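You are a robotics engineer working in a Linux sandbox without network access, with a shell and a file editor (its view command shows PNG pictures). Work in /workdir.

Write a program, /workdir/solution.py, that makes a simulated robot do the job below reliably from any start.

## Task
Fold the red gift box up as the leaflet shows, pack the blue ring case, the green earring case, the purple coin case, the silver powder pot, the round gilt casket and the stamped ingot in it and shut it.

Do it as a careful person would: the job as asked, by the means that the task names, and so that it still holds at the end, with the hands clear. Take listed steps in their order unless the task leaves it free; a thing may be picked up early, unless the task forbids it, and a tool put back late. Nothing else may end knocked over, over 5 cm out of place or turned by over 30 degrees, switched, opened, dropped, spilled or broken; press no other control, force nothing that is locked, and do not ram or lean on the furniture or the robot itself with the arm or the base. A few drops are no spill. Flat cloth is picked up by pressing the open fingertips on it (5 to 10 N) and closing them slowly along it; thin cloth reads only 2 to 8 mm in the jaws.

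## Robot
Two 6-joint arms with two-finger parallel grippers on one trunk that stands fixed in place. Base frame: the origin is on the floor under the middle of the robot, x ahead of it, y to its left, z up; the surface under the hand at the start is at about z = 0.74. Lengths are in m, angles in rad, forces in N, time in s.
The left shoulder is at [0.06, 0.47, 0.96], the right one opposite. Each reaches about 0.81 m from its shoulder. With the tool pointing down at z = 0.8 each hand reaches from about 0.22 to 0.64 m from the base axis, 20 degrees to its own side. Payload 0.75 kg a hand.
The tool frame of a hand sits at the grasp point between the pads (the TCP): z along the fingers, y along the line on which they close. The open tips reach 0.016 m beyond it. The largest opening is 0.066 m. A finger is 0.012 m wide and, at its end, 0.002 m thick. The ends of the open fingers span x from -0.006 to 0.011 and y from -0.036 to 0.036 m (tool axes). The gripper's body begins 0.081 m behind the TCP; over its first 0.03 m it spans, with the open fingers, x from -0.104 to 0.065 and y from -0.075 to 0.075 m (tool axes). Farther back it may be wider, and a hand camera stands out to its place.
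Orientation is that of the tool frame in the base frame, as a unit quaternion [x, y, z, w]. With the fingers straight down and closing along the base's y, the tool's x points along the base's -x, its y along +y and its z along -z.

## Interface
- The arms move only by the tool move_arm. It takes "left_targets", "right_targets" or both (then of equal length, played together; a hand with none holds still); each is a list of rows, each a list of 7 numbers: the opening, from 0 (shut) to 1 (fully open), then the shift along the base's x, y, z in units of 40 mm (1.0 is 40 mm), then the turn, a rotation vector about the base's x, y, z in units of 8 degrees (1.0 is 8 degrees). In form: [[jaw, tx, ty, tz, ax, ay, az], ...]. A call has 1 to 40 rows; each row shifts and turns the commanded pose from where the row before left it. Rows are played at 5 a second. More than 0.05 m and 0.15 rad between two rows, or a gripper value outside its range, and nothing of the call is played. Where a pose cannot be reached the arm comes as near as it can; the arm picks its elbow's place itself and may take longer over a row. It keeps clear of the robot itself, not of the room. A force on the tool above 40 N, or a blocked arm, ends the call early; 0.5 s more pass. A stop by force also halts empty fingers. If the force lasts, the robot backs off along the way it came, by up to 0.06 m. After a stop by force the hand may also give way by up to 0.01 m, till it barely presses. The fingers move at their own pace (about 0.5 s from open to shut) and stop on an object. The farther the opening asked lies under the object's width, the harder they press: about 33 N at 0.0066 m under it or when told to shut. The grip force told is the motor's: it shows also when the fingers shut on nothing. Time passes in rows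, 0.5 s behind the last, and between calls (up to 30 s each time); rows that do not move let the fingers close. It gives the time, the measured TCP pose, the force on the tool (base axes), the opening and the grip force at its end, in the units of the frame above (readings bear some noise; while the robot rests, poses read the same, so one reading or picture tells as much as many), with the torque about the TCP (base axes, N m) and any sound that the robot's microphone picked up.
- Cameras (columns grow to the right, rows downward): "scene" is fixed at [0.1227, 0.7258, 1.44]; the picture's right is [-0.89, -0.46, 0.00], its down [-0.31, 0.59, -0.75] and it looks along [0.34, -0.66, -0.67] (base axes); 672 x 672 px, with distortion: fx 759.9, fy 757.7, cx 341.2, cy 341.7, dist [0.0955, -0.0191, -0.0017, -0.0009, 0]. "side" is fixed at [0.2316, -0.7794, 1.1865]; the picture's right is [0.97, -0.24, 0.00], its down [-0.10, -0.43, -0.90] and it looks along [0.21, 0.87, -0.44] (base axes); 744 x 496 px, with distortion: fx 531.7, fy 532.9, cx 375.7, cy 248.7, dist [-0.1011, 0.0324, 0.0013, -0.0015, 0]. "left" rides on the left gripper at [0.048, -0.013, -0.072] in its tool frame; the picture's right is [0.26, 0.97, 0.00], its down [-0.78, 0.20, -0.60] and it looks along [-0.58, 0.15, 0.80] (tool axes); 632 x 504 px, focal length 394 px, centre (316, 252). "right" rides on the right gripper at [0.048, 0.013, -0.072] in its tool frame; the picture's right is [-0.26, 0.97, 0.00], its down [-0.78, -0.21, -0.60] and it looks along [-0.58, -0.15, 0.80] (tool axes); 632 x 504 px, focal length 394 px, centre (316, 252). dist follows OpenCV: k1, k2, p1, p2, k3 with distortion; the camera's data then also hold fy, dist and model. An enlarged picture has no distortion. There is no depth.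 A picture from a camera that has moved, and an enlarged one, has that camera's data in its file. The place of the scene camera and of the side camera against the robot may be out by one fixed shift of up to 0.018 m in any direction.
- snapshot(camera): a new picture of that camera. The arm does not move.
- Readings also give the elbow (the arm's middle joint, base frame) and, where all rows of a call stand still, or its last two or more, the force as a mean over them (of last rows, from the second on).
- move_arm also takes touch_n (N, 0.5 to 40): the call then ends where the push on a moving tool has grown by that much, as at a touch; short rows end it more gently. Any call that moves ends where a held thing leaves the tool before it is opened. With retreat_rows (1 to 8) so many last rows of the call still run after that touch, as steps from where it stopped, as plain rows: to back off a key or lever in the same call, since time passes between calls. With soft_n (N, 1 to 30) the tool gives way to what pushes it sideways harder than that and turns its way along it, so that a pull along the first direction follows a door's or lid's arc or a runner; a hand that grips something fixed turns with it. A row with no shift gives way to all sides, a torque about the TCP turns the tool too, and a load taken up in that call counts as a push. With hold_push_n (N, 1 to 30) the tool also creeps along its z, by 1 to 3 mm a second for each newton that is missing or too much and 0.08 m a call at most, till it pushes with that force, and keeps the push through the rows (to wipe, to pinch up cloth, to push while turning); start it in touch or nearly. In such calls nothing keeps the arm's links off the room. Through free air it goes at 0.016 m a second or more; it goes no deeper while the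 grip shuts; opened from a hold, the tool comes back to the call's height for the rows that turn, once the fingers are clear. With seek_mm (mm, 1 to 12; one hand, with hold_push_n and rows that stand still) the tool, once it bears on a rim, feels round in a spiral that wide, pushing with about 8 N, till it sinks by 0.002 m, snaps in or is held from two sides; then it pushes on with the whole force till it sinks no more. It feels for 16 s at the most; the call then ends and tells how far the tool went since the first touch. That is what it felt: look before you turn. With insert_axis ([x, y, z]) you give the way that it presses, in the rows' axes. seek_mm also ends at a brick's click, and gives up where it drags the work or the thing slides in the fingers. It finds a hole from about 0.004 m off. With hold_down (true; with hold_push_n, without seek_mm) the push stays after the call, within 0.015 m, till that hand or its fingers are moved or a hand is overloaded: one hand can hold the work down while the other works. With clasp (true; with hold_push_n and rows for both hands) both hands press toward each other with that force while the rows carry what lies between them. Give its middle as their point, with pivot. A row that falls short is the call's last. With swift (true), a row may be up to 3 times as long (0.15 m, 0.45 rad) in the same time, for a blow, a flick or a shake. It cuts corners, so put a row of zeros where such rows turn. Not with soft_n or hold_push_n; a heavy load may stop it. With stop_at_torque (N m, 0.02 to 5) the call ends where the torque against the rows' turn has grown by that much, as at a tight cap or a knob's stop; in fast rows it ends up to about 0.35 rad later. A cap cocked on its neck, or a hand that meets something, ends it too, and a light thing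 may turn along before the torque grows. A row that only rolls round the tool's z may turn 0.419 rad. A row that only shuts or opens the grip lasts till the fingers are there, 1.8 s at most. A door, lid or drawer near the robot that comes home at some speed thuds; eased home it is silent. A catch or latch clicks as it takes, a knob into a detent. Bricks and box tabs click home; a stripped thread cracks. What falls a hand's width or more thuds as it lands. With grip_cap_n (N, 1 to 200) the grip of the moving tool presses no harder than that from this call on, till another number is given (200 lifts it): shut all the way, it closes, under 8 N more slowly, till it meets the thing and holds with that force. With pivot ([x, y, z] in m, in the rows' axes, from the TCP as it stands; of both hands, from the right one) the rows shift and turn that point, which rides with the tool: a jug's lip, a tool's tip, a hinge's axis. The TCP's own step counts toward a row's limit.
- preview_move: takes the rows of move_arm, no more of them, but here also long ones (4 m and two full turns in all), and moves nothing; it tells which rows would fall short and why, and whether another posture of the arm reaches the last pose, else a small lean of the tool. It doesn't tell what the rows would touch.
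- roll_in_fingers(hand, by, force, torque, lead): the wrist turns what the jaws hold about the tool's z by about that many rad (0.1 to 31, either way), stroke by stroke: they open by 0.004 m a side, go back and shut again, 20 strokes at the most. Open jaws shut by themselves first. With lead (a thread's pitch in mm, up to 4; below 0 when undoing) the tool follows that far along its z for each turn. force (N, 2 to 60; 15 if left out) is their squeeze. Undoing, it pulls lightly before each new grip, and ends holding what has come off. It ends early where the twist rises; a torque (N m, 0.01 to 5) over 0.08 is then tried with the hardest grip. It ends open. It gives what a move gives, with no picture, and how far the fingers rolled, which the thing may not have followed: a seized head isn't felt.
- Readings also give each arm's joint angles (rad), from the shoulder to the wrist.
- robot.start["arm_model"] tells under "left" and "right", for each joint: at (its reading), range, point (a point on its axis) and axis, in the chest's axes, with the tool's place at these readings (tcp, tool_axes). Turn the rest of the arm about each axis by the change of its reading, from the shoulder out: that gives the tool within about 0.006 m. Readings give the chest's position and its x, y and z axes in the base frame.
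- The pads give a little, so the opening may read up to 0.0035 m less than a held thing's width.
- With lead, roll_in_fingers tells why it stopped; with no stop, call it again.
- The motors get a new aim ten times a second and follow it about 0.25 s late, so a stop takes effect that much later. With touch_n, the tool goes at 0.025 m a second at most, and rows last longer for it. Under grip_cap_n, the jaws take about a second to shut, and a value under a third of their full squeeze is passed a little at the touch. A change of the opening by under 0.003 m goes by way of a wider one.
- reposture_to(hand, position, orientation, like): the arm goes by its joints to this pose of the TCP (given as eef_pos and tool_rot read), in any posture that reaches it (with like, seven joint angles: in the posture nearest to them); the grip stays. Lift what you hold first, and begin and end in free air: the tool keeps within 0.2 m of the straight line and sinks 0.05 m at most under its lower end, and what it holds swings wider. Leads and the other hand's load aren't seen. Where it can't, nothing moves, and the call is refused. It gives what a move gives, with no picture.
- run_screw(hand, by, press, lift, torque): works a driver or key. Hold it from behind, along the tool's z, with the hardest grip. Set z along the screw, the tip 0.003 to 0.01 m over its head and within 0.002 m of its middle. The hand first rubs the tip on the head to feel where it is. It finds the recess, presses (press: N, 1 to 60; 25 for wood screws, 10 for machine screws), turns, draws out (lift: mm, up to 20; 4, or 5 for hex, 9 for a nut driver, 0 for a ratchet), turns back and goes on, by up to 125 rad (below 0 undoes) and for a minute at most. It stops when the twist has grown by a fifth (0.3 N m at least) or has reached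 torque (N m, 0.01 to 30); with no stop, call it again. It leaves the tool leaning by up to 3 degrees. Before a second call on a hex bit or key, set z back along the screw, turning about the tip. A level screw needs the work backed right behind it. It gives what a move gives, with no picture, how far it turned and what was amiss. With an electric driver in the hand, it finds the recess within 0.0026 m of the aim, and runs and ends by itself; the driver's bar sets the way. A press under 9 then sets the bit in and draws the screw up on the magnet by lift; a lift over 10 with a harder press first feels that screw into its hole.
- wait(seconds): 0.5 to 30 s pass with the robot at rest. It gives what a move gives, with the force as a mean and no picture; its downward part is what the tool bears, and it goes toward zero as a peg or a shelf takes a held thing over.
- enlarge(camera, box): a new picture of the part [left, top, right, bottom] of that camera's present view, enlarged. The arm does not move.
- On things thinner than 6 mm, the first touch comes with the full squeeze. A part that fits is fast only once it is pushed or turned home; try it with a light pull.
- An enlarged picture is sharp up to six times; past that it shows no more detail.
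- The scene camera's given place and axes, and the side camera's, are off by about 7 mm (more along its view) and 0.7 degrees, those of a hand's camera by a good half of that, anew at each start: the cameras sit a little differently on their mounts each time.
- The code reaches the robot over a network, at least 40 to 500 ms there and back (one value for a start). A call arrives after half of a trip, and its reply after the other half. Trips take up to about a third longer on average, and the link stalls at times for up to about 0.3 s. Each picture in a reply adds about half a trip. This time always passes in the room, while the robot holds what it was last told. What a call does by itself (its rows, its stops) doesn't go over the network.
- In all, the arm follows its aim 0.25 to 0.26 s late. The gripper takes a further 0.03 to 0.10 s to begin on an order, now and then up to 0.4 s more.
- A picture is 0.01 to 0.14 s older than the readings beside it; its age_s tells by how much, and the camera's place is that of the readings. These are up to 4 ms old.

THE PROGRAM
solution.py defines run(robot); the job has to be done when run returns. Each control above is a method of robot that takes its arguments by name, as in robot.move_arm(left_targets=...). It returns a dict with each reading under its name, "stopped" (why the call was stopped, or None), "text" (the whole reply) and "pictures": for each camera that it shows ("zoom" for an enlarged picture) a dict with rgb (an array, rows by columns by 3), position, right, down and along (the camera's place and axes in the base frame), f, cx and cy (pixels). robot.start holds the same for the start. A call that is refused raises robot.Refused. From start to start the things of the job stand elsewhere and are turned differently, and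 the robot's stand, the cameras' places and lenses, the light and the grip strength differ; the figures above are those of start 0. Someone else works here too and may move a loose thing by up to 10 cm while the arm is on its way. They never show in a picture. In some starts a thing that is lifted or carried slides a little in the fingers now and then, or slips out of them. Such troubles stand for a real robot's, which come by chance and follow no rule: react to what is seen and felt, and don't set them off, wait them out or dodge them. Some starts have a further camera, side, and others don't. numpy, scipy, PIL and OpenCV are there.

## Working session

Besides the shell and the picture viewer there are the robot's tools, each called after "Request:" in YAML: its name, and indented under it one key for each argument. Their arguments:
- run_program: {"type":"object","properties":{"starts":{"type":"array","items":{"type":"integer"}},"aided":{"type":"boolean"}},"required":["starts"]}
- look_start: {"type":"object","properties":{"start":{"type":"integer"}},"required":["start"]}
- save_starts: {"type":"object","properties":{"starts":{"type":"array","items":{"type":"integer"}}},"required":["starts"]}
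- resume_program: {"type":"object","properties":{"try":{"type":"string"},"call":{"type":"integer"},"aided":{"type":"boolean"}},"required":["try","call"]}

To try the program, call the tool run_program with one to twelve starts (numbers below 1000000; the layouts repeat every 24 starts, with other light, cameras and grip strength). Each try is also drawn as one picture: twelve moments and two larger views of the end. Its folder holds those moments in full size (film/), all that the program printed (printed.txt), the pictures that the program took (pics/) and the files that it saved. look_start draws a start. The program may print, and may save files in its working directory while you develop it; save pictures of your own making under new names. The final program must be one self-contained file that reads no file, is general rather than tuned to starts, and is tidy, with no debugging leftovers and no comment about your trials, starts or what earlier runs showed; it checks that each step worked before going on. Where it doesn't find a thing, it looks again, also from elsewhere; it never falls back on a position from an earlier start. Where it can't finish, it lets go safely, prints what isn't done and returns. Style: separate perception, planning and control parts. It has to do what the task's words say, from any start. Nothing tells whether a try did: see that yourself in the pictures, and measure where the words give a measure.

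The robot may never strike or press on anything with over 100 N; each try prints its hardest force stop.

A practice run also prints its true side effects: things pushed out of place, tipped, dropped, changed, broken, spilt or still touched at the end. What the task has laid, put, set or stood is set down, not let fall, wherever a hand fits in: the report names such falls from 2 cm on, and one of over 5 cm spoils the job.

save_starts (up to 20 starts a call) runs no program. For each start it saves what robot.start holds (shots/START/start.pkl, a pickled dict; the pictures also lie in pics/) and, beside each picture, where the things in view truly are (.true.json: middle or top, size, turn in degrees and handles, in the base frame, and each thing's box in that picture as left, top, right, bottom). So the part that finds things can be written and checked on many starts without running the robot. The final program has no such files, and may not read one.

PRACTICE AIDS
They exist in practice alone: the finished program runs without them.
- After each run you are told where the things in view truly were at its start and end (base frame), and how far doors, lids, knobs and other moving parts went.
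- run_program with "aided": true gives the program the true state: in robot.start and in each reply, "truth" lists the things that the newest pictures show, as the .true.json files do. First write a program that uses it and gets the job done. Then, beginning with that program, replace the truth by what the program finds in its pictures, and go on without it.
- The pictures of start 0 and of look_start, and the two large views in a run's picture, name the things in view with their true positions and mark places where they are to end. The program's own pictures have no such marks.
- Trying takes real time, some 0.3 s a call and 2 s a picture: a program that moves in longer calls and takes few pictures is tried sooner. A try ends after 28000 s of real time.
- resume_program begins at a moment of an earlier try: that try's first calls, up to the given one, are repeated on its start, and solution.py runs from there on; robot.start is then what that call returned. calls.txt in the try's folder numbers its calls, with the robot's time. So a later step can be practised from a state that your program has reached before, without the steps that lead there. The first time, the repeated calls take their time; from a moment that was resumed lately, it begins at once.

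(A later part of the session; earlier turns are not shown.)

```bash
cd /workdir; cp -r fin fin_027; wc -l fin/*.py; ls runs | tail -14; cat b.sh; cat x27.py
```

```text
   309 fin/1_models.py
   584 fin/2_perception.py
   459 fin/3_planning.py
   773 fin/4_control.py
   191 fin/5_job.py
   101 fin/dev.py
  2417 total
026_start5
026_start8
027_start17
027_start21
027_start22
027_start25
027_start27
027_start28
027_start30
027_start31
027_start33
027_start34
027_start36
027_start37
#!/bin/bash
# b.sh [dev [xN.py]] : builds solution.py from fin/
cd /workdir; cat fin/[1-5]_*.py > solution.py
if [ "$1" = dev ]; then cat fin/dev.py $2 >> solution.py; fi
python3 -c "import ast;ast.parse(open('solution.py').read())"; wc -l solution.py

def variant(k): pass
def afterwards():
    D.job.robot.wait(seconds=20); zoom(0,20,50,0.15); zoom(0,20,50,0.15,'scene')
_tuck=tuck_flap
def tuck_flap(*a):
    if D.k in (25,31,37) and not hasattr(D,'skipped'):
        D.skipped=1; log('   tuck skipped on purpose'); return False
    return _tuck(*a)
```

```bash
cd /workdir; cat fin/5_job.py
```

```text
# ======================================================================================================================
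# The job
# ======================================================================================================================

class Job:
    WING, FLAP = (90, 164), (56, 110)

    def __init__(self, robot):
        self.robot, self.est, self.table = robot, Estimate(), Table()
        self.arms = Arms(robot, self.est)
        self.stations = {}

    def steps(self):
        return [('find the blank and the things', self.survey),
                ('fold the side walls up', self.fold_sides),
                ('fold the ears in', self.fold_ears),
                ('fold the front wall and lock its tabs', self.fold_front),
                ("fold the lid's wings and flap", self.fold_lid),
                *((f'pack the {name}', partial(self.pack, name)) for name in ITEMS),
                ('shut the lid', self.shut)]

    def find_blank(self, views):
        shots = [(view, view.camera) for view in views]
        self.est.x[Estimate.BOX] = find_box(shots, {}, np.array([0.47, 0.0]), 0.3, np.radians(np.arange(-180, 180, 3)))

    def survey(self):
        """Finds the blank, calibrates both arms on it, and maps the table."""
        arms, est = self.arms, self.est
        self.find_blank(map(View, self.robot.start['pictures'].values()))
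        for hand in arms.hands.values():
            arms.repose(hand, home_pose(hand.name))
        points, seen = {arms.left: (0, 180), arms.right: (0, -70)}, []
        for place in BOX_VIEWS * 3:
            arms.go({hand: hand.glide(*box_view(est, hand.name, est.at(*point), *place), gap=WIDE) for hand, point in points.items()})
            views = {hand: arms.picture(hand) for hand in points}
            found = [est.see_box(hand.name, hand.q, view) for hand, view in views.items()]
            if not any(found):
                self.find_blank([*views.values(), View(self.robot.snapshot(camera='scene')['pictures']['scene'])])
                est.disturb(0.02, 4)
            seen += [(hand.name, hand.q, view) for hand, view in views.items()]
            if min(est.box_seen.values()) >= len(BOX_VIEWS):
                break
        else:
            raise Failed('the blank cannot be made out')
        for name, q, view in seen:
            self.table.take(TableView(view, est.camera(name, q)), ())
        self.search(ITEMS, 3)
        self.stations = plan_stations(self.table.edge)

    def search(self, names, least=1):
        """Looks over the table afresh, from one place after another, until these things are found."""
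        arms, table = self.arms, self.table
        table.items = {name: item for name, item in table.items.items() if name not in names}
        for count, place in enumerate(TABLE_VIEWS):
            if count >= least and all(name in table.items for name in names):
                break
            arms.go({hand: hand.travel(*table_view(name, *place), gap=WIDE) for name, hand in arms.hands.items()})
            for hand in arms.hands.values():
                table.take(arms.sight(hand), names)
        arms.park()

    def find_again(self, name, places):
        """Looks for a thing at these places, and then all over the table."""
        arms = self.arms
        for place, roll in product(places, (-55, 55)):
            hand = arms.left if place[1] > 0 else arms.right
            arms.park(arms.right if hand is arms.left else arms.left)
            arms.go({hand: hand.travel(*thing_view(self.est, hand.name, place, roll), gap=WIDE)})
            self.table.take(arms.sight(hand), [name])
            if name in self.table.items:
                return
        self.search([name])
        if name not in self.table.items:
            raise Failed(f'the {name} is not to be found')

    def move_thing(self, name, choose):
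        """Moves a thing as choose(mover) plans it, over and again if it is lost. Tells whether there was a plan."""
        places = [self.est.box[:2]]
        for _ in range(6):
            if name not in self.table.items:
                self.find_again(name, places)
            places = [self.table.items[name].at]
            transfer = approach(self.arms, self.table, name, choose)
            if transfer:
                if shift_thing(self.arms, self.table, name, transfer):
                    return True
                places.append(transfer.put.place[:2])
            elif name in self.table.items:
                return False
        raise Failed(f'the {name} cannot be got hold of')

    def set_aside(self, name, margin):
        return self.move_thing(name, lambda mover: mover.aside(margin))

    def clear(self, *stations):
        """Moves the things that lie where card or fingers will come on the way through these stations."""
        margin = work_margin(self.table, [self.est.box] + [self.stations[name].pose for name in stations])
        for name, item in list(self.table.items.items()):
            if margin[self.table.cells(item.at[None])] < radius(ITEMS[name]) + 0.015:
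                self.set_aside(name, margin)
        self.arms.park()

    def fold_sides(self):
        self.clear(*self.stations)
        locate(self.arms, self.arms.left, here=False)
        for name in ('side-', 'side+'):
            crease(self.arms, name, self.stations[name], 86, 154)

    def fold_ears(self):
        arms = self.arms
        for end, station, hand, holder, spot, tilt in (('back', 'back ears', arms.left, arms.right, (25, -150), 28),
                                                       ('front', 'front', arms.right, arms.left, (25, 200), 24)):
            bring(arms, self.stations[station])
            hold_down(arms, holder, spot, tilt, 14)
            for side in '-+':
                fold_ear(arms, hand, f'{end} ear{side}')
            let_go(arms, holder)
            arms.park()

    def fold_front(self):
        self.search(ITEMS, 2)
        self.clear('front', 'wing-', 'lid')
        fold_front(self.arms, self.stations['front'])

    def fold_lid(self):
        crease(self.arms, 'wing-', self.stations['wing-'], *self.WING)
        crease(self.arms, 'wing+', self.stations['lid'], *self.WING)
        crease(self.arms, 'flap', self.stations['lid'], *self.FLAP)
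        bring(self.arms, self.stations['lid'])
        for hand in self.arms.hands.values():
            locate(self.arms, hand, here=False)
            self.arms.park()

    def pack(self, name):
        """Packs one thing, by way of a nearer spot if it lies too far off to be picked up nearly upright."""
        arms, est = self.arms, self.est
        for _ in range(4):
            if self.move_thing(name, Mover.into_box):
                hand = min(arms.hands.values(), key=lambda h: np.linalg.norm(h.pose()[0] - est.at(0, 0)))
                arms.go({hand: hand.shift(UP * 0.03, gap=WIDE) + hand.stay(2)})
                sight = arms.sight(hand)
                if sight.cover(name, self.table.items[name].at, TABLE + THICK / 1000) > 0.6:
                    recognise(est, hand, sight.view)
                    return
                del self.table.items[name]
            elif not self.set_aside(name, work_margin(self.table, [est.box, est.box])):
                break
        raise Failed(f'the {name} cannot be brought into the box')

    def shut(self):
        self.arms.park()
        for _ in range(3):
            shut_lid(self.arms)
            if lid_is_shut(self.arms):
                return
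        raise Failed('the lid does not stay shut')

    def attempt(self, step, afresh=False):
        """Runs a step, if need be after a fresh look at the box. Gives what went wrong, or None."""
        try:
            if afresh:
                self.est.disturb(0.008, 3)
                locate(self.arms, self.arms.left, here=False)
                self.arms.park()
            step()
        except (Failed, self.robot.Refused) as trouble:
            self.withdraw()
            return str(trouble)
        return None

    def withdraw(self):
        """Lets go of everything and takes the hands away."""
        for hand in self.arms.hands.values():
            with suppress(Failed, self.robot.Refused):
                hand.relax()
                self.arms.move({hand: hand.shift(UP * 0.002, push=NO_PUSH) + hand.stay(3, gap=min(WIDE, hand.opening + 12))
                                + hand.shift(-hand.aimed()[1][:, 2] * 0.05)})
                self.arms.park(hand)


def run(robot):
    job = Job(robot)
    steps = job.steps()
    for done, (_, step) in enumerate(steps):
        trouble = job.attempt(step) and job.attempt(step, afresh=done > 0)
        if trouble:
            print(f'Stopped: {trouble}. Not done:', '; '.join(what for what, _ in steps[done:]))
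            return
    print('The box is folded, packed and shut.')
```

```bash
cd /workdir; sed -n 1,400p fin/4_control.py
```

```text
# ======================================================================================================================
# Control
# ======================================================================================================================

Step = namedtuple('Step', 'gap place axes')
NO_PUSH = np.zeros(3)
SETTING = 17  # rows for which a crease is held, to set


class Hand:
    """Turns fingertip poses into steps for one arm, allowing for sag, joint friction and the push that is asked for.

    The methods that give steps go on from where the steps before them have left the goal.
    """
    LOWEST = np.maximum(JOINT_LOW + 0.01, [-np.inf, -np.inf, ELBOW_KINK + 0.1, -np.inf, -np.inf, -np.inf])

    def __init__(self, name, est, reply):
        self.name, self.est = name, est
        self.read(reply)
        self.goal, self.command, self.gap = self.q, self.reading, WIDE
        self.sense = np.zeros(6)  # the way in which each joint last moved
        self.bias = np.zeros(6)  # the learnt miss of each joint
        self.strain = np.zeros(6)  # how far the work is felt to push each joint back
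        self.load = np.zeros(6)  # the wrench that is asked for, about the base's origin
        self.slack = False  # a stop has taken its push away
        self.in_step = True  # no stop has reset the robot's own command since
        self.home_bias = self.bias  # the bias when it last came home in step

    def read(self, reply):
        place, quaternion, joints, torque, opening = (
            np.array(reply[f'{self.name}_{key}']) for key in ('eef_pos', 'tool_rot', 'joint angles', 'wrist_torque', 'opening'))
        self.reading = place, Rotation.from_quat(quaternion).as_matrix()
        finer, joints = inverse(self.name, *self.reading), np.delete(joints, 2)
        self.q = joints if finer is None or np.abs(finer - joints).max() > 0.05 else finer
        self.torque, self.opening = torque, float(opening) * 1000

    def pose(self):
        return self.est.tips(self.name, self.q)

    def aimed(self):
        return self.est.tips(self.name, self.goal)

    def miss(self):
        return np.linalg.norm(self.pose()[0] - self.aimed()[0])

    def posture(self, tips, axes):
        q = self.est.joints(self.name, tips, axes)
        if q is None:
            raise Failed(f'the {self.name} hand cannot reach {np.round(tips, 3)}')
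        return q

    def play(self, postures, gap=None, push=None, at=None):
        """Steps through these postures. By the last one the hand is to push so (N), at the fingertips or at a point."""
        gaps = np.broadcast_to(self.gap if gap is None else gap, len(postures))
        last = self.load
        if push is not None:
            last = np.r_[push, np.cross(self.est.tips(self.name, postures[-1])[0] if at is None else at, push)]
        steps = []
        for q, opening, load in zip(postures, gaps, np.linspace(self.load, last, len(postures) + 1)[1:]):
            self.sense = np.clip(self.sense + (q - self.goal) / 0.0005, -1, 1)
            self.goal = q
            wrench = np.r_[load[:3], load[3:] - np.cross(self.est.tool(self.name, q)[0], load[:3])]
            give = DEADBAND * self.sense - sag(self.name, q) + jacobian(self.name, q).T @ wrench / STIFFNESS
            told = np.clip(q + give + self.strain - self.bias, self.LOWEST, JOINT_HIGH - 0.006)
            steps.append(Step(float(opening), *forward(self.name, told)))
        self.gap, self.load = steps[-1].gap, last
        return steps

    def stay(self, rows, **how):
        return self.play([self.goal] * rows, **how)

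    def path(self, poses, **how):
        return self.play([self.posture(*pose) for pose in poses], **how)

    def line(self, tips, axes=None, speed=0.1, rows=None, **how):
        start, turned = self.aimed()
        swing = np.zeros(3) if axes is None else rotvec(axes @ turned.T)
        rows = rows or int(max(np.linalg.norm(tips - start) / (0.2 * speed), np.linalg.norm(swing) / 0.12)) + 1
        return self.path([(start + (tips - start) * u, turn(swing * u) @ turned) for u in np.arange(1, rows + 1) / rows], **how)

    def shift(self, offset, **how):
        return self.line(self.aimed()[0] + offset, **how)

    def glide(self, tips, axes, bend=lambda place: place, **how):
        """A straight way for the fingertips, or one bent place by place, on which the tool turns as the joints would turn it."""
        (start, _), last = self.aimed(), self.posture(tips, axes)
        swing = np.abs(last - self.goal)
        rows = int(max(np.linalg.norm(tips - start) / 0.032, (swing[0] + swing[3] + swing[5]) / 0.2, swing.max() / 0.11)) + 1
        postures = []
        for place, q in zip(np.linspace(start, tips, rows + 1)[1:], np.linspace(self.goal, last, rows + 1)[1:]):
            straight = self.est.joints(self.name, bend(place), self.est.tips(self.name, q)[1])
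            postures.append(q if straight is None else straight)
        return self.play(postures, **how)

    def travel(self, tips, axes, gap=None):
        """Steps to a pose by way of a height at which the fingers clear the card."""
        def raised(place, turned):
            height = TABLE + max(0.075, card_height(self.est) + 0.035)
            if place[2] >= height:
                return place, turned
            return pulled_in(self.est, self.name, np.r_[place[:2], height], turned)

        return self.line(*raised(*self.aimed())) + self.glide(*raised(tips, axes), gap=gap) + self.line(tips, axes)

    def feel(self, before, most):
        """Works out from the lag how hard the work pushes back (most N at the most), for the next steps to allow for."""
        lag, moved = self.goal - self.q + DEADBAND * self.sense + self.strain, self.q - before
        ran = np.abs(moved) > 0.002
        self.strain = np.where(ran, lag - DEADBAND * np.sign(moved), np.clip(self.strain, lag - DEADBAND, lag + DEADBAND))
        self.sense = np.where(ran, np.sign(moved), (lag - self.strain) / DEADBAND)
        force = np.linalg.solve(jacobian(self.name, self.q)[:3, :3].T, (STIFFNESS * self.strain)[:3])
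        self.strain = np.r_[self.strain[:3] * most / max(most, np.linalg.norm(force)), np.clip(self.strain[3:], -0.05, 0.05)]
        self.goal = self.q

    def relax(self):
        """Goes on from where the arm is, with no allowance for a push back."""
        self.goal, self.strain = self.q, np.zeros(6)


class Arms:
    """Plays steps on the robot and takes its pictures."""

    def __init__(self, robot, est):
        self.robot, self.est = robot, est
        self.hands = {name: Hand(name, est, robot.start) for name in SIDE}
        self.left, self.right = self.hands.values()
        self.clicks = 0

    def read(self, reply):
        self.clicks += 'click' in reply['text']
        for hand in self.hands.values():
            hand.read(reply)
        return reply

    @staticmethod
    def rows(steps):
        """The rows of move_arm for each hand, and for each row the number of the step that it leads to."""
        rows, owners, reached = {hand: [] for hand in steps}, [], {hand: hand.command for hand in steps}
        for k in range(max(map(len, steps.values()))):
            now = {hand: own[min(k, len(own) - 1)] for hand, own in steps.items()}
            moves = {hand: (step.place - reached[hand][0], rotvec(step.axes @ reached[hand][1].T)) for hand, step in now.items()}
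            parts = int(max(max(np.linalg.norm(s) / 0.049, np.linalg.norm(t) / 0.148) for s, t in moves.values())) + 1
            owners += [k] * parts
            for hand, (shift, swing) in moves.items():
                row = np.r_[np.clip(now[hand].gap / WIDE, 0, 1), shift / parts / 0.04, swing / parts / np.radians(8)]
                rows[hand] += [row.tolist()] * parts
                reached[hand] = now[hand][1:]
        return rows, owners

    def move(self, steps, learn=False, **options):
        """Plays each hand's steps, together, and tells whether they ran to their end.

        With learn, the end is in free air, so that what an arm then misses is its own error.
        """
        moving = list(steps)
        while True:
            steps = {**{hand: hand.stay(1) for hand in self.hands.values() if hand.slack}, **steps}
            rows, owners = self.rows(steps)
            count = len(owners) if len(owners) <= 40 else owners.index(owners[40])
            reply = self.read(self.robot.move_arm(**{f'{hand.name}_targets': own[:count] for hand, own in rows.items()}, **options))
            if reply['stopped']:
                for hand in self.hands.values():
                    hand.command, hand.slack, hand.in_step = hand.reading, hand not in moving, False
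                row = re.search(r'row (\d+)', reply['text'])
                if 'held thing' not in reply['stopped'] or not row:
                    for hand in moving:
                        hand.relax()
                        hand.load = np.zeros(6)
                    return False
                going_on = owners[min(int(row.group(1)), count) - 1]
            else:
                for hand, own in steps.items():
                    hand.command, hand.slack = own[min(owners[count - 1], len(own) - 1)][1:], False
                if count == len(owners):
                    break
                going_on = owners[count]
            steps = {hand: own[min(going_on, len(own) - 1):] for hand, own in steps.items()}
        for hand in moving if learn else ():
            hand.bias = hand.bias + 0.7 * np.clip(hand.q - hand.goal, -0.03, 0.03)
        return True

    def go(self, steps, **options):
        """A move through free air, which nothing may stop."""
        if not self.move(steps, learn=True, **options):
            raise Failed('an arm has met something on its way')

    def follow(self, hand, poses, gaps, most, chunk=2, exact=False, backing=None):
        """Leads the fingertips along poses in short calls, making up for their lag under a load of up to most N.

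        Backing names another hand and the pose in which it is to stand its ground meanwhile.
        """
        gaps, backing = np.broadcast_to(gaps, len(poses)), backing or {}
        for first in [*range(0, len(poses), chunk)] + [len(poses) - 1] * 3 * exact:
            steps = {other: other.path([pose]) for other, pose in backing.items()}
            steps[hand] = hand.path(poses[first:first + chunk], gap=gaps[first:first + chunk])
            before = {each: each.q for each in steps}
            if not self.move(steps):
                return False
            for each in steps:
                each.feel(before[each], most)
            lags = [np.linalg.norm(each.pose()[0] - pose[0]) for each, pose in {hand: poses[-1], **backing}.items()]
            if first + chunk >= len(poses) and max(lags) < 0.0012:
                break
        return True

    def repose(self, hand, pose):
        """Sends an arm to a pose by its joints, which also puts its command in step again."""
        q, before = hand.posture(*pose), hand.q
        place, axes = forward(hand.name, q)
        reply = self.read(self.robot.reposture_to(hand=hand.name, position=place.tolist(), like=np.insert(q, 2, 0).tolist(),
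                                                  orientation=Rotation.from_matrix(axes).as_quat().tolist()))
        if reply['stopped']:
            raise Failed(f'the {hand.name} arm has met something on its way')
        hand.goal, hand.command, hand.sense, hand.load, hand.slack = q, (place, axes), np.sign(q - before), np.zeros(6), False
        hand.bias, hand.in_step = hand.home_bias, True

    def park(self, *hands):
        away = [hand for hand in hands or self.hands.values() if np.linalg.norm(hand.aimed()[0] - home_pose(hand.name)[0]) > 0.03]
        if away:
            self.go({hand: hand.travel(*home_pose(hand.name), gap=WIDE) for hand in away})
        for hand in hands or self.hands.values():
            if hand.in_step and hand.miss() < 0.011:
                hand.home_bias = hand.bias
            elif hand in away or not hand.in_step:
                self.repose(hand, home_pose(hand.name))

    def picture(self, hand):
        est, other = self.est, self.left if hand is self.right else self.right
        view = View(self.robot.snapshot(camera=hand.name)['pictures'][hand.name])
        est.see_fingers(hand.name, view, hand.opening)
        if hand.name in est.fingers_seen:
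            view.mask_robot(est.mount(hand.name), hand.opening, est.camera(hand.name, hand.q), arm_balls(other.name, other.q))
        return view

    def sight(self, hand):
        return TableView(self.picture(hand), self.est.camera(hand.name, hand.q))


# ---- Keeping track of the box

def recognise(est, hand, view, options=None):
    """Fits the box to a picture, searching ever more widely."""
    if est.see_box(hand.name, hand.q, view, options):
        return True
    est.disturb(0.008, 3)
    return est.see_box(hand.name, hand.q, view, options)


def locate(arms, hand, options=None, point=(0, 20, 0), here=True):
    """Looks at the box from where the hand is, and then from other places until a picture bears the estimate out."""
    est = arms.est
    if here and recognise(est, hand, arms.picture(hand), options):
        return
    last = est.box
    for place in BOX_VIEWS:
        arms.go({hand: hand.travel(*box_view(est, hand.name, est.at(*point), *place), gap=WIDE)})
        view = arms.picture(hand)
        if recognise(est, hand, view, options):
            return
        shots = [(view, est.camera(hand.name, hand.q))]
        est.disturb(0.004, 2, find_box(shots, est.angles, last, 0.13, last[2] + np.radians(np.arange(-42, 43, 3))))
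        if est.see_box(hand.name, hand.q, view, options):
            return
        est.disturb(0, 0, last)
    raise Failed('the box cannot be made out')


def any_angle(hinge):
    return [{hinge: angle} for angle in range(0, 127, 7)]


def hold_down(arms, hand, at, tilt, force, height=0.0, lean=NO_PUSH):
    """Presses the card down with the shut fingertips, and leaves them pressing."""
    grip, tilt = choose_hold(arms.est, hand.name, at, tilt, height)
    arms.go({hand: hand.travel(*grip.pose(0, 0, tilt, 8), gap=0)}, grip_cap_n=30)
    landed = arms.move({hand: hand.line(*grip.pose(0, 0, tilt), rows=2, push=-UP * 7)})
    grip.settle(hand.pose()[0], 0, 0, tilt)
    if not (landed and arms.move({hand: hand.line(*grip.pose(0, 0, tilt), rows=1, push=lean - UP * force)})):
        raise Failed('the card cannot be held down')


def let_go(arms, *hands):
    for hand in hands:
        hand.relax()
    arms.move({hand: hand.shift(UP * 0.003, rows=1, push=NO_PUSH) + hand.shift(UP * 0.05) for hand in hands})


def slide(arms, to):
    """Drags the flat blank to a new pose under one fingertip of each hand."""
    est, spots = arms.est, {arms.left: (0, 180), arms.right: (0, -92)}
    drags = {hand: choose_drag(est, hand.name, spot, to) for hand, spot in spots.items()}
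    arms.go({hand: hand.travel(start + UP * 0.008, axes, gap=0) for hand, (start, _, axes) in drags.items()}, grip_cap_n=30)
    if arms.move({hand: hand.line(start, rows=2, push=-UP * 8) for hand, (start, _, _) in drags.items()}):
        landed, steps = {hand: hand.pose()[0] for hand in spots}, {}
        rows = int(max(np.linalg.norm(end - start) for start, end, _ in drags.values()) / 0.009) + 3
        for hand, (start, end, axes) in drags.items():
            way = [(landed[hand] + moved_with((start, axes), est.box, pose)[0] - start, axes)
                   for pose in np.linspace(est.box, to, rows + 1)[1:]]
            steps[hand] = hand.path(way[:2], push=unit(end - start) * 3 - UP * 10) + hand.path(way[2:] + way[-1:])
        arms.move(steps)
        left, right = (drags[hand][0] + hand.pose()[0] - landed[hand] for hand in spots)
        yaw = np.arctan2(right[0] - left[0], left[1] - right[1])
        est.disturb(0.008, 2, np.r_[right[:2] - rot_z(yaw)[:2, :2] @ spots[arms.right] / 1000, yaw])
    let_go(arms, *spots)
    arms.go({hand: hand.travel(*box_view(est, hand.name, est.at(*spot), *BOX_VIEWS[0]), gap=WIDE) for hand, spot in spots.items()})
    for hand in spots:
        locate(arms, hand)


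def carry(arms, to):
    """Slides the box to a new pose, holding it by its near side wall."""
    est = arms.est
    angle = est.angles['side-']
    grip = choose_grip(est, 'side-', lambda g: [moved_with(g.astride(angle, depth), est.box, pose)
                                                for depth in (20, -50) for pose in (est.box, to)])
    hand = arms.hands[grip.hand]
    arms.go({hand: hand.travel(*grip.lookout(), gap=WIDE)}, grip_cap_n=30)
    locate(arms, hand)
    grip = grip.anew()
    arms.go({hand: hand.travel(*grip.astride(angle, -10), gap=40)})
    if arms.move({hand: hand.line(*grip.astride(angle, 20)) + hand.stay(3, gap=0)}):
        start = hand.pose()
        rows = int(max(np.linalg.norm(moved_with(start, est.box, to)[0] - start[0]) / 0.012, abs(to[2] - est.box[2]) / 0.05)) + 1
        arms.move({hand: hand.path([moved_with(start, est.box, pose) for pose in np.linspace(est.box, to, rows + 1)[1:]])})
        end = hand.pose()
        yaw = rotvec(end[1] @ start[1].T)[2]
        est.disturb(0.004, 2, np.r_[(end[0] + rot_z(yaw) @ (est.at(0, 0) - start[0]))[:2], est.box[2] + yaw])
    arms.move({hand: hand.stay(2, gap=30) + hand.shift(-hand.pose()[1][:, 2] * 0.05)})
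    arms.go({hand: hand.travel(*grip.anew().lookout(), gap=WIDE)})
    locate(arms, hand)


def bring(arms, station, leeway=1.0):
    """Moves the box until it stands at a station."""
    for _ in range(4):
        if stands_at(arms.est, station, leeway):
            return
        arms.park()
        (carry if arms.est.angles['side-'] > 60 else slide)(arms, station.pose)
        arms.park()
    if not stands_at(arms.est, station, 2 * leeway):
        raise Failed('the box cannot be moved to where it can be worked')


# ---- Creasing a flap that lies on the table

def land(arms, grip, inset, gap, tilt):
    """Sets the open fingers down astride a flap, lightly."""
    hand = arms.hands[grip.hand]
    landed = arms.move({hand: hand.line(*grip.pose(inset, gap, tilt), rows=2, push=-UP * 10, at=grip.pivot(inset - 6))})
    grip.settle(hand.pose()[0], inset, gap, tilt)
    return landed


def leave(arms, grip, inset):
    """Unloads the fingers, opens them and lifts them off a flap."""
    hand = arms.hands[grip.hand]
    for _ in range(3):
        hand.relax()
        gap = hand.opening
        tilt, wider = np.degrees(rotvec(hand.pose()[1] @ grip.axes.T) @ grip.axis), min(WIDE, gap + 14)
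        grip.settle(hand.pose()[0], inset, gap, tilt)
        steps = hand.line(*grip.pose(inset, gap, tilt, 3), rows=1, push=NO_PUSH)
        steps += hand.line(*grip.pose(inset, wider, tilt, 6), rows=2, gap=wider)
        if arms.move({hand: steps + hand.line(*grip.pose(inset, wider, 0, 55), speed=0.12, gap=WIDE)}, grip_cap_n=30):
            return
        arms.move({hand: hand.shift(UP * 0.012)})
    raise Failed('the fingers do not come off the card')


def prise(arms, grip, rest, trim):
    """Pinches a low flap between its edge and the card inside its crease and tilts it up. Gives the angle reached."""
    hand, width = arms.hands[grip.hand], grip.line.width
    edge = flap_reach(width, rest)
    inset = min(11 if rest < 8 else 14, 59.5 - edge)
    gap = inset + edge + 6.5
    level = trim - np.degrees(3 / gap) - 0.8 if rest < 8 else -1.5
    arms.go({hand: hand.travel(*grip.pose(inset, gap, level, 7), gap=gap)}, grip_cap_n=30)
    idle, reached = hand.torque, 0.0
    for _ in range(7):
        landed = land(arms, grip, inset, gap, level)
        lever = (idle - hand.torque) @ grip.axis
        if not landed or lever > 0.08:
            break
        level += 0.7 if lever < -0.3 else 0.45  # the outer finger bears on the table, and must not
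    steps = hand.line(*grip.pose(inset, gap, level), rows=1, push=-UP * 19, at=grip.pivot(inset - 6))
    steps += hand.line(*grip.pose(inset, inset + edge, level), rows=3, gap=0) + hand.stay(1)
    if landed and arms.move({hand: steps}, grip_cap_n=13) and hand.opening > edge - 8:
        tilts = np.linspace(level, 50, 10)[1:]
        angles, insets, gaps = prised(width, rest, inset, level, tilts)
        insets = insets + np.interp(tilts, [level, 5, 40], [0, 2, 6])
        poses = [grip.pose(*key) for key in zip(insets, gaps, tilts)]
        steps = hand.path(poses[:2], gap=gaps[:2] - 12, push=-UP * 19 - grip.out * 4, at=grip.pivot(-14))
        arms.move({hand: steps + hand.path(poses[2:], gap=gaps[2:] - 12)})
        reached, inset = angles[-1], insets[-1]
    leave(arms, grip, inset)
    return reached
```

```bash
cd /workdir; sed -n 400,773p fin/4_control.py
```

```text
def wrap(arms, grip, rest, goal):
    """Closes the outer finger over a raised flap and lays it toward the inner one. Gives the angle reached."""
    hand, width = arms.hands[grip.hand], grip.line.width
    edge = flap_reach(width, rest)
    inset = min(width + 1, 61 - edge)
    angles = np.linspace(rest, min(goal, 146) if inset < width - 12 else goal, 22)[1:]
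    tilts = np.interp(angles, [rest, rest + 10, min(rest + 58, 122), 135, 180], [3, 15, 42, 42, 18])
    gaps = np.array([wrap_gap(width, inset, angle, tilt) for angle, tilt in zip(angles, tilts)])
    arms.go({hand: hand.travel(*grip.pose(inset, WIDE, 0, 7), gap=WIDE)}, grip_cap_n=30)
    if land(arms, grip, inset, WIDE, 0):
        poses, told = [grip.pose(inset, gap, tilt) for gap, tilt in zip(gaps, tilts)], gaps - np.linspace(1, 2, len(gaps))
        steps = hand.line(*grip.pose(inset, WIDE, 0), rows=1, push=-UP * 21, at=grip.pivot(inset - 6))
        steps += hand.line(*grip.pose(inset, inset + edge, 2), rows=1, gap=inset + edge + 3)
        steps += hand.path(poses[:13], gap=told[:13], push=-UP * 23, at=grip.pivot(inset - 10))
        steps += hand.path(poses[13:], gap=told[13:], push=-UP * 26, at=grip.pivot(inset - gaps[-1] / 2))
        if arms.move({hand: steps + hand.stay(SETTING)}):
            back = [(tips + UP * 0.003, axes) for tips, axes in poses[:5:-2]]
            arms.move({hand: hand.path(back[:1], push=NO_PUSH) + hand.path(back[1:], gap=gaps[:5:-2][1:])})
    leave(arms, grip, inset)
    return angles[-1]


def rest_of(est, name):
    return est.angles[name] + (est.angles['top'] if name == 'inner' else 0)


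def crease(arms, name, station, enough, goal=0):
    """Works a flap until it rests at enough degrees or more; to stand upright, it is laid over as far as goal."""
    est, hand, trim, steep = arms.est, None, 0.0, 41
    for _ in range(12):
        rest = rest_of(est, name)
        if rest >= enough:
            break
        leeway = 1.0 if hand is None else 1.3 if rest < steep else 2.5
        if hand is None or not stands_at(est, station, leeway):
            bring(arms, station)
            grip = choose_grip(est, name, crease_poses, least=4)
            hand = arms.hands[grip.hand]
            arms.go({hand: hand.travel(*grip.lookout(), gap=WIDE)})
            locate(arms, hand)
        grip = choose_grip(est, name, crease_poses, [hand.name], grip.lean)
        reached = prise(arms, grip, rest, trim) if rest < steep else wrap(arms, grip, rest, goal)
        guess = max(rest, rest_after(reached))
        est.disturb(0.007, 2.5)
        if name == 'inner':
            est.expect('top', guess / 6, 2)
        est.expect(name, guess, 30)
        for ear in carried_by([name])[1:] if guess > 75 else ():
            est.expect(ear, -6, 5)
        arms.go({hand: hand.travel(*grip.lookout(), gap=WIDE)})
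        locate(arms, hand, any_angle(name), (*grip.line.at, 0))
        trim = max(trim - 0.4, -1.2)
        if 33 <= rest < 55 and rest_of(est, name) < rest + 4:
            steep = 33 if rest < steep else 55
        if reached == goal and rest_of(est, name) > enough - 6:
            goal, enough = goal + 2, enough - 1
    arms.park()
    if rest_of(est, name) < enough - 3:
        raise Failed(f'the {name} does not stay up')


def fold_ear(arms, hand, name):
    """Pinches an ear and turns it so far in that it springs back to a right angle."""
    est, bend = arms.est, 157
    for _ in range(4):
        rest = est.angles[name]
        if 84 <= rest <= 99:
            return
        end = 80 if rest > 99 else bend
        pose = choose_ear_turn(est, hand.name, name, rest, end)
        arms.go({hand: hand.travel(*pulled_in(est, hand.name, *pose(rest, 75)), gap=WIDE)}, grip_cap_n=12)
        locate(arms, hand)
        rest = est.angles[name]
        arms.go({hand: hand.travel(*pose(rest, 35))})
        if arms.move({hand: hand.line(*pose(rest), gap=40) + hand.stay(4, gap=0)}) and hand.opening < 6:
            turning = np.linspace(rest, end, int(abs(end - rest) / 8) + 2)[1:]
            if arms.move({hand: hand.path([pose(angle) for angle in turning]) + hand.stay(SETTING)}):
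                arms.move({hand: hand.path([pose(angle) for angle in np.linspace(end, 88, 9)[1:]])})
            bend = min(bend + 4, 165)
        arms.move({hand: hand.stay(2, gap=26) + hand.shift(UP * 0.035)})
        arms.go({hand: hand.travel(*pulled_in(est, hand.name, *pose(88, 85)), gap=WIDE) + hand.stay(1)})
        est.disturb(0.004, 1.5)
        est.expect(name, 88, 30)
        est.expect(PANELS[name].parent, est.angles[PANELS[name].parent], 4)
        locate(arms, hand, [{name: angle} for angle in range(-21, 127, 7)])
    if not 80 <= est.angles[name] <= 104:
        raise Failed(f'the {name} does not stay in')


# ---- The front wall

def sweep(hand, grip, keys, stride):
    path = between(keys, stride)
    return hand.path([grip.key(*key) for key in path], gap=[key[2] for key in path])


def trace(arms, grip, keys, stride, most, jaws=None, **how):
    path = between(keys, stride)
    gaps = [key[2] for key in path] if jaws is None else jaws
    return arms.follow(arms.hands[grip.hand], [grip.key(*key) for key in path], gaps, most, **how)


def face_front(arms, options=None):
    """Looks at the front wall from close by with the right hand."""
    grip = choose_grip(arms.est, 'front', lambda g: [g.key(-170, 110, WIDE, -30)], ['right'])
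    arms.go({arms.right: arms.right.travel(*grip.key(-170, 110, WIDE, -30), gap=WIDE)})
    locate(arms, arms.right, options, (0, -70, 20))


def front_grip(est, keys):
    return choose_grip(est, 'front', lambda grip: [grip.key(*key) for key in keys], ['right'])


def bend_top(arms):
    """Lifts the inner wall, clamps it with the strip above the front wall, and creases it over at the front wall's edge."""
    est, hand = arms.est, arms.right
    grip = front_grip(est, PLOUGH + ASTRIDE + BEND + UNBEND)
    arms.go({hand: hand.travel(*grip.key(*PLOUGH[0]), gap=PLOUGH[0][2])}, grip_cap_n=40)
    if (arms.move({hand: sweep(hand, grip, PLOUGH[:3], 7)}) and trace(arms, grip, PLOUGH[2:], 7, 20, chunk=3)
            and trace(arms, grip, ASTRIDE, 6, 20, 22) and trace(arms, grip, [ASTRIDE[-1], BEND[0]], 4, 20, 11, exact=True)
            and arms.move({hand: hand.stay(4, gap=0)}) and hand.opening < 6 and trace(arms, grip, BEND, 6, 25)):
        arms.move({hand: hand.stay(SETTING)})
        hand.relax()
        arms.move({hand: sweep(hand, grip, BEND[-1:] + UNBEND[:2], 7) + hand.stay(2, gap=30)
                   + hand.line(*grip.key(*UNBEND[2]), gap=WIDE)})
    else:
        hand.relax()
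        arms.move({hand: hand.stay(3, gap=30) + hand.shift(-hand.aimed()[1][:, 2] * 0.07)})
    est.disturb(0.004, 1.5)
    for hinge, angle, spread in (('front', 5, 15), ('top', 55, 25), ('inner', 17, 12)):
        est.expect(hinge, angle, spread)
    face_front(arms, [{'front': front, 'top': top, 'inner': 17} for front in (0, 10, 20) for top in (3, 25, 45, 55, 65)])


def squeeze_front(arms, grip):
    """Squeezes the inner wall against the front wall, rocking its tabs over the floor until they click into their slots."""
    hand, clicks, tilt = arms.right, arms.clicks, 0

    def upright(tilt):
        gap = max(9.0, hand.opening)
        return -70.5 + gap, 10.5 if gap > 10.5 else 7.5, gap, tilt

    hand.relax()
    arms.move({hand: hand.line(*grip.key(-59, 10.5, 11.5, 0), rows=4, gap=0) + hand.stay(3)}, grip_cap_n=40)
    for rock in (9, -7) * 3 + (9,):
        trace(arms, grip, [upright(tilt), upright(rock)], 4, 15, 0)
        tilt = rock
        if rock > 0 and arms.clicks > clicks:
            break
    hand.relax()
    arms.move({hand: hand.stay(2, gap=0, push=-UP * 14) + hand.stay(5)}, grip_cap_n=11)


def roll_inner_wall(arms):
    """Stands the front wall up and rolls the inner wall over the ears, down to its slots."""
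    est, hand = arms.est, arms.right
    entry, free = (FROM_FLAT, 4) if est.angles['front'] < 25 else (FROM_RAISED, 2)
    grip = front_grip(est, entry + ROLL)
    arms.go({hand: hand.travel(*grip.key(*entry[0]), gap=WIDE) + sweep(hand, grip, entry[:2], 14)}, grip_cap_n=40)
    if free > 2:
        arms.move({hand: sweep(hand, grip, entry[1:free], 7)})
    if trace(arms, grip, entry[free - 1:], 6, 18) and all(
            trace(arms, grip, leg, 5, 18) and hand.opening < leg[1][2] + 4 for leg in zip(ROLL, ROLL[1:])):
        squeeze_front(arms, grip)
    hand.relax()
    arms.move({hand: hand.stay(1, push=NO_PUSH) + hand.shift(est.way(0, 0.006, 0.002), rows=3, gap=max(34, hand.opening))
               + hand.shift(UP * 0.095, gap=WIDE)}, grip_cap_n=30)


def front_stands(arms):
    """Looks whether the front wall has stayed upright, which it does only with the inner wall rolled down."""
    est, bends = arms.est, ((3, 20), (25, 30), (45, 45), (60, 20), (60, 45), (58, 65))
    est.disturb(0.004, 1.5)
    for hinge in ('front', 'top', 'inner'):
        est.expect(hinge, 60, 40)
    for hinge in ('side-', 'side+', 'front ear-', 'front ear+'):
        est.expect(hinge, est.angles[hinge], 5)
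    options = [{'front': front, 'top': top, 'inner': inner} for front in (0, 18, 36, 50, 65) for top, inner in bends]
    locate(arms, arms.right, options + [{'front': 90, 'top': 84, 'inner': 95}], (0, -70, 20), here=False)
    if est.angles['front'] < 82:
        return False
    for hinge, angle in (('front', 89.5), ('top', 87), ('inner', 92)):
        est.expect(hinge, angle, 0.7)
    est.disturb(0.002, 0.7)
    return True


def seat_tabs(arms):
    """Presses on the top of the front wall, to push the tabs right down into their slots."""
    hand = arms.right
    hold_down(arms, hand, (0, -64), 28, 12, 48.5)
    for force in (20, 27):
        arms.move({hand: hand.stay(2, push=-UP * force) + hand.stay(3)})
    let_go(arms, hand)


def fold_front(arms, station):
    est = arms.est
    for _ in range(6):
        if est.angles['front'] < 22:
            crease(arms, 'inner', station, 14)
        bring(arms, station, 2)
        locate(arms, arms.left, here=False)
        hold_down(arms, arms.left, (10, 50), 44, 24, lean=est.way(0, -2))
        face_front(arms)
        if rest_of(est, 'inner') < 55 and est.angles['front'] < 35:
            bend_top(arms)
        if rest_of(est, 'inner') >= 55 or est.angles['front'] >= 35:
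            roll_inner_wall(arms)
        let_go(arms, arms.left)
        est.expect('front', 90, 40)
        arms.park()
        if front_stands(arms):
            seat_tabs(arms)
            if front_stands(arms) and arms.clicks:
                break
        arms.park()
    arms.park()
    if est.angles['front'] < 82:
        raise Failed('the tabs of the inner wall do not take')


# ---- The lid

def lift_lid(arms):
    """Lifts the lid by its flap so far that it stays off the table and a finger fits under it."""
    est, hand, top = arms.est, arms.left, 55
    flap = est.angles['flap']
    grip = choose_grip(est, 'flap', lambda g: [lid_lift_pose(g, flap, angle, top, back)
                                               for angle, back in ((0, 0), (0, 70), (top, 0), (20, 60))], ['left'])
    arms.go({hand: hand.travel(*grip.lookout(), gap=WIDE)}, grip_cap_n=10)
    locate(arms, hand)
    grip = grip.anew()

    def arc(start, end, rows):
        return hand.path([lid_lift_pose(grip, flap, angle, top) for angle in np.linspace(start, end, rows + 1)[1:]])

    arms.go({hand: hand.travel(*lid_lift_pose(grip, flap, 0, top, 35), gap=30)})
    if arms.move({hand: hand.line(*lid_lift_pose(grip, flap, 0, top)) + hand.stay(4, gap=0)}):
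        arms.move({hand: arc(0, top, 11) + arc(top, 19, 5)})
    arms.move({hand: hand.stay(2, gap=40) + hand.shift(-hand.aimed()[1][:, 2] * 0.06, gap=WIDE)}, grip_cap_n=30)
    est.expect('back', 17, 8)
    est.expect('lid', 5, 5)


def is_at(hand, grip, key, leeway):
    return np.linalg.norm(hand.pose()[0] - grip.key(*key)[0]) < leeway


def push_lid_over(arms, grip, entry, up, over):
    """Stands the back wall up with the left hand and tips the lid forward until its wings are in the box."""
    hand = arms.left
    arms.go({hand: hand.travel(*grip.key(*entry[0]), gap=entry[0][2]) + sweep(hand, grip, entry[:2], 14)})
    return (arms.move({hand: sweep(hand, grip, entry[1:], 7)}) and trace(arms, grip, entry[-1:] + up, 8, 10, chunk=3)
            and trace(arms, grip, up[-1:] + over, 6, 12, exact=True) and is_at(hand, grip, over[-1], 0.008))


def tuck_flap(arms, left_grip, reach):
    """The right hand takes the lid over and bends the flap into the box, while the left backs the box from behind."""
    est, left, right = arms.est, arms.left, arms.right
    grip = front_grip(est, HANDOVER + reach + TUCK + HOME)
    right.relax()
    if not (arms.move({right: right.shift(UP * 0.002, push=NO_PUSH) + right.line(*grip.key(*HANDOVER[0]))})
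            and arms.move({right: right.line(*grip.key(*HANDOVER[1]), gap=64) + sweep(right, grip, HANDOVER[1:3], 10)}, learn=True)
            and trace(arms, grip, HANDOVER[2:], 4, 8, exact=True)):
        return False
    left.relax()
    if not (arms.move({left: sweep(left, left_grip, BACKSTOP[:-1], 12)}, learn=True)
            and arms.move({left: sweep(left, left_grip, BACKSTOP[-2:], 5), right: sweep(right, grip, reach[:2], 7)})):
        return False
    backing = {left: left_grip.key(*BACKSTOP[-1])}
    if not (trace(arms, grip, reach[1:] + TUCK[:2], 4, 14, exact=True, backing=backing)
            and trace(arms, grip, TUCK[1:], 3, 14, backing=backing) and is_at(right, grip, TUCK[-1], 0.006)
            and trace(arms, grip, [TUCK[-1], HOME[0]], 3, 14, backing=backing) and is_at(right, grip, HOME[0], 0.006)):
        return False
    left.relax()
    return (arms.move({right: sweep(right, grip, HOME[:2], 7), left: left.stay(3) + left.shift(est.way(0, 0.02, 0.005))})
            and trace(arms, grip, HOME[1:], 4, 12, exact=True) and arms.move({right: right.stay(SETTING)}))


def shut_lid(arms):
    """Shuts the lid, which is then held by its flap springing against the inner wall, and eases the hands off."""
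    est, left, right = arms.est, arms.left, arms.right
    locate(arms, right, here=False)
    hold_down(arms, right, (0, -64), 48, 12, 48.5)
    if est.angles['back'] < 12:
        lift_lid(arms)
    sprung = est.angles['back'] + est.angles['lid'] > 60
    ways, flap = (LID_HIGH, 35) if sprung else (LID_LOW, min(est.angles['flap'], 58))
    grip = choose_grip(est, 'lid', lambda g: [g.key(*key) for key in sum(ways, BACKSTOP)], ['left'])
    if push_lid_over(arms, grip, *ways):
        tuck_flap(arms, grip, onto_flap(flap))
    for hand in (left, right):
        hand.relax()
    arms.move({left: left.stay(1, push=NO_PUSH) + left.shift(est.way(0, 0.09, 0.06), speed=0.06)})
    arms.move({right: right.stay(1, push=NO_PUSH) + right.shift(UP * 0.012, speed=0.03)
               + right.shift(est.way(0, -0.05, 0.09), speed=0.07)})
    est.expect('back', 90, 40)
    arms.park()


def lid_is_shut(arms):
    est = arms.est
    est.disturb(0.005, 2)
    for hinge in ('back', 'lid', 'flap'):
        est.expect(hinge, 52, 35)
    options = [{'back': back, 'lid': lid, 'flap': 55} for back in (0, 20, 36, 52, 70) for lid in (0, 20, 36, 52)]
    options += [{'back': 52, 'lid': 52, 'flap': 35}] + [{'back': 87, 'lid': lid, 'flap': 87} for lid in (72, 79, 86, 93)]
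    locate(arms, arms.right, options, (0, 0, 50), here=False)
    arms.park()
    return est.angles['back'] > 80 and est.angles['back'] + est.angles['lid'] > 176


# ---- Moving the things

def wrists(arms):
    return {name: hand.goal[5] for name, hand in arms.hands.items()}


def approach(arms, table, name, choose):
    """Brings a hand over a thing and takes a close look. Gives the transfer that choose(mover) plans, or None."""
    hand = None
    for _ in range(5):
        item = table.items[name]
        transfer = choose(Mover(arms.est, table, item, wrists(arms)))
        if transfer is None:
            return None
        if hand is arms.hands[transfer.hand]:
            (tips, axes), (wanted, turned) = hand.aimed(), transfer.pick.lookout()
            if np.linalg.norm(tips - wanted) < 0.015 and np.linalg.norm(rotvec(axes @ turned.T)) < 0.3:
                return transfer
        hand = arms.hands[transfer.hand]
        arms.park(arms.left if hand is arms.right else arms.right)
        arms.go({hand: hand.travel(*transfer.pick.lookout(), gap=WIDE)}, grip_cap_n=25)
        table.items[name] = arms.sight(hand).find(name, item.at, (0.06, 0.06), transfer.pick.place[2], 0.55, name in table.fallen)
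        if table.items[name] is None:
            break
    del table.items[name]
    return None


def shift_thing(arms, table, name, transfer):
    """Picks a thing up, carries it and sets it down. Tells whether it has got there in the fingers."""
    est, hand, pick, put = arms.est, arms.hands[transfer.hand], transfer.pick, transfer.put

    def holds():
        return 0.6 * pick.span < hand.opening < pick.span + 4

    def over(hold):
        return carried(est, hold.place), hold.pose()[1]

    del table.items[name]
    arms.go({hand: hand.line(*pick.pose(0.032), gap=pick.gap)})
    arrived = arms.move({hand: hand.line(*pick.pose(), speed=0.07) + hand.stay(5, gap=0)}) and holds()
    if arrived:
        arms.move({hand: hand.line(*over(pick), speed=0.08)})
        arrived = holds() and arms.move({hand: hand.glide(*over(put), partial(carried, est)) + hand.stay(1)}, learn=True) and holds()
        if arrived:
            arms.move({hand: hand.line(*put.pose(0.02), speed=0.07) + hand.line(*put.pose(), speed=0.04, push=-UP * 3)})
            arrived = holds() and hand.pose()[0][2] < put.pose(0.012)[0][2]
        if not arrived and hand.opening > 8:
            arms.move({hand: hand.line(carried(est, hand.aimed()[0]), push=NO_PUSH) + hand.glide(*over(pick), partial(carried, est))})
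            arms.move({hand: hand.line(*pick.pose(), speed=0.04, push=-UP * 3)})
        if hand.opening <= 8:
            table.fallen.add(name)
    hand.relax()
    arms.move({hand: hand.stay(3, gap=min(WIDE, max(hand.opening, pick.span) + 8), push=NO_PUSH)
               + hand.shift(-hand.aimed()[1][:, 2] * 0.06)})
    if arrived:
        yaw = np.radians(put.closing + (90 if put.span == ITEMS[name].width else 0))
        table.items[name] = Sighting(name, put.place[:2], yaw, 1.0)
    return arrived
```

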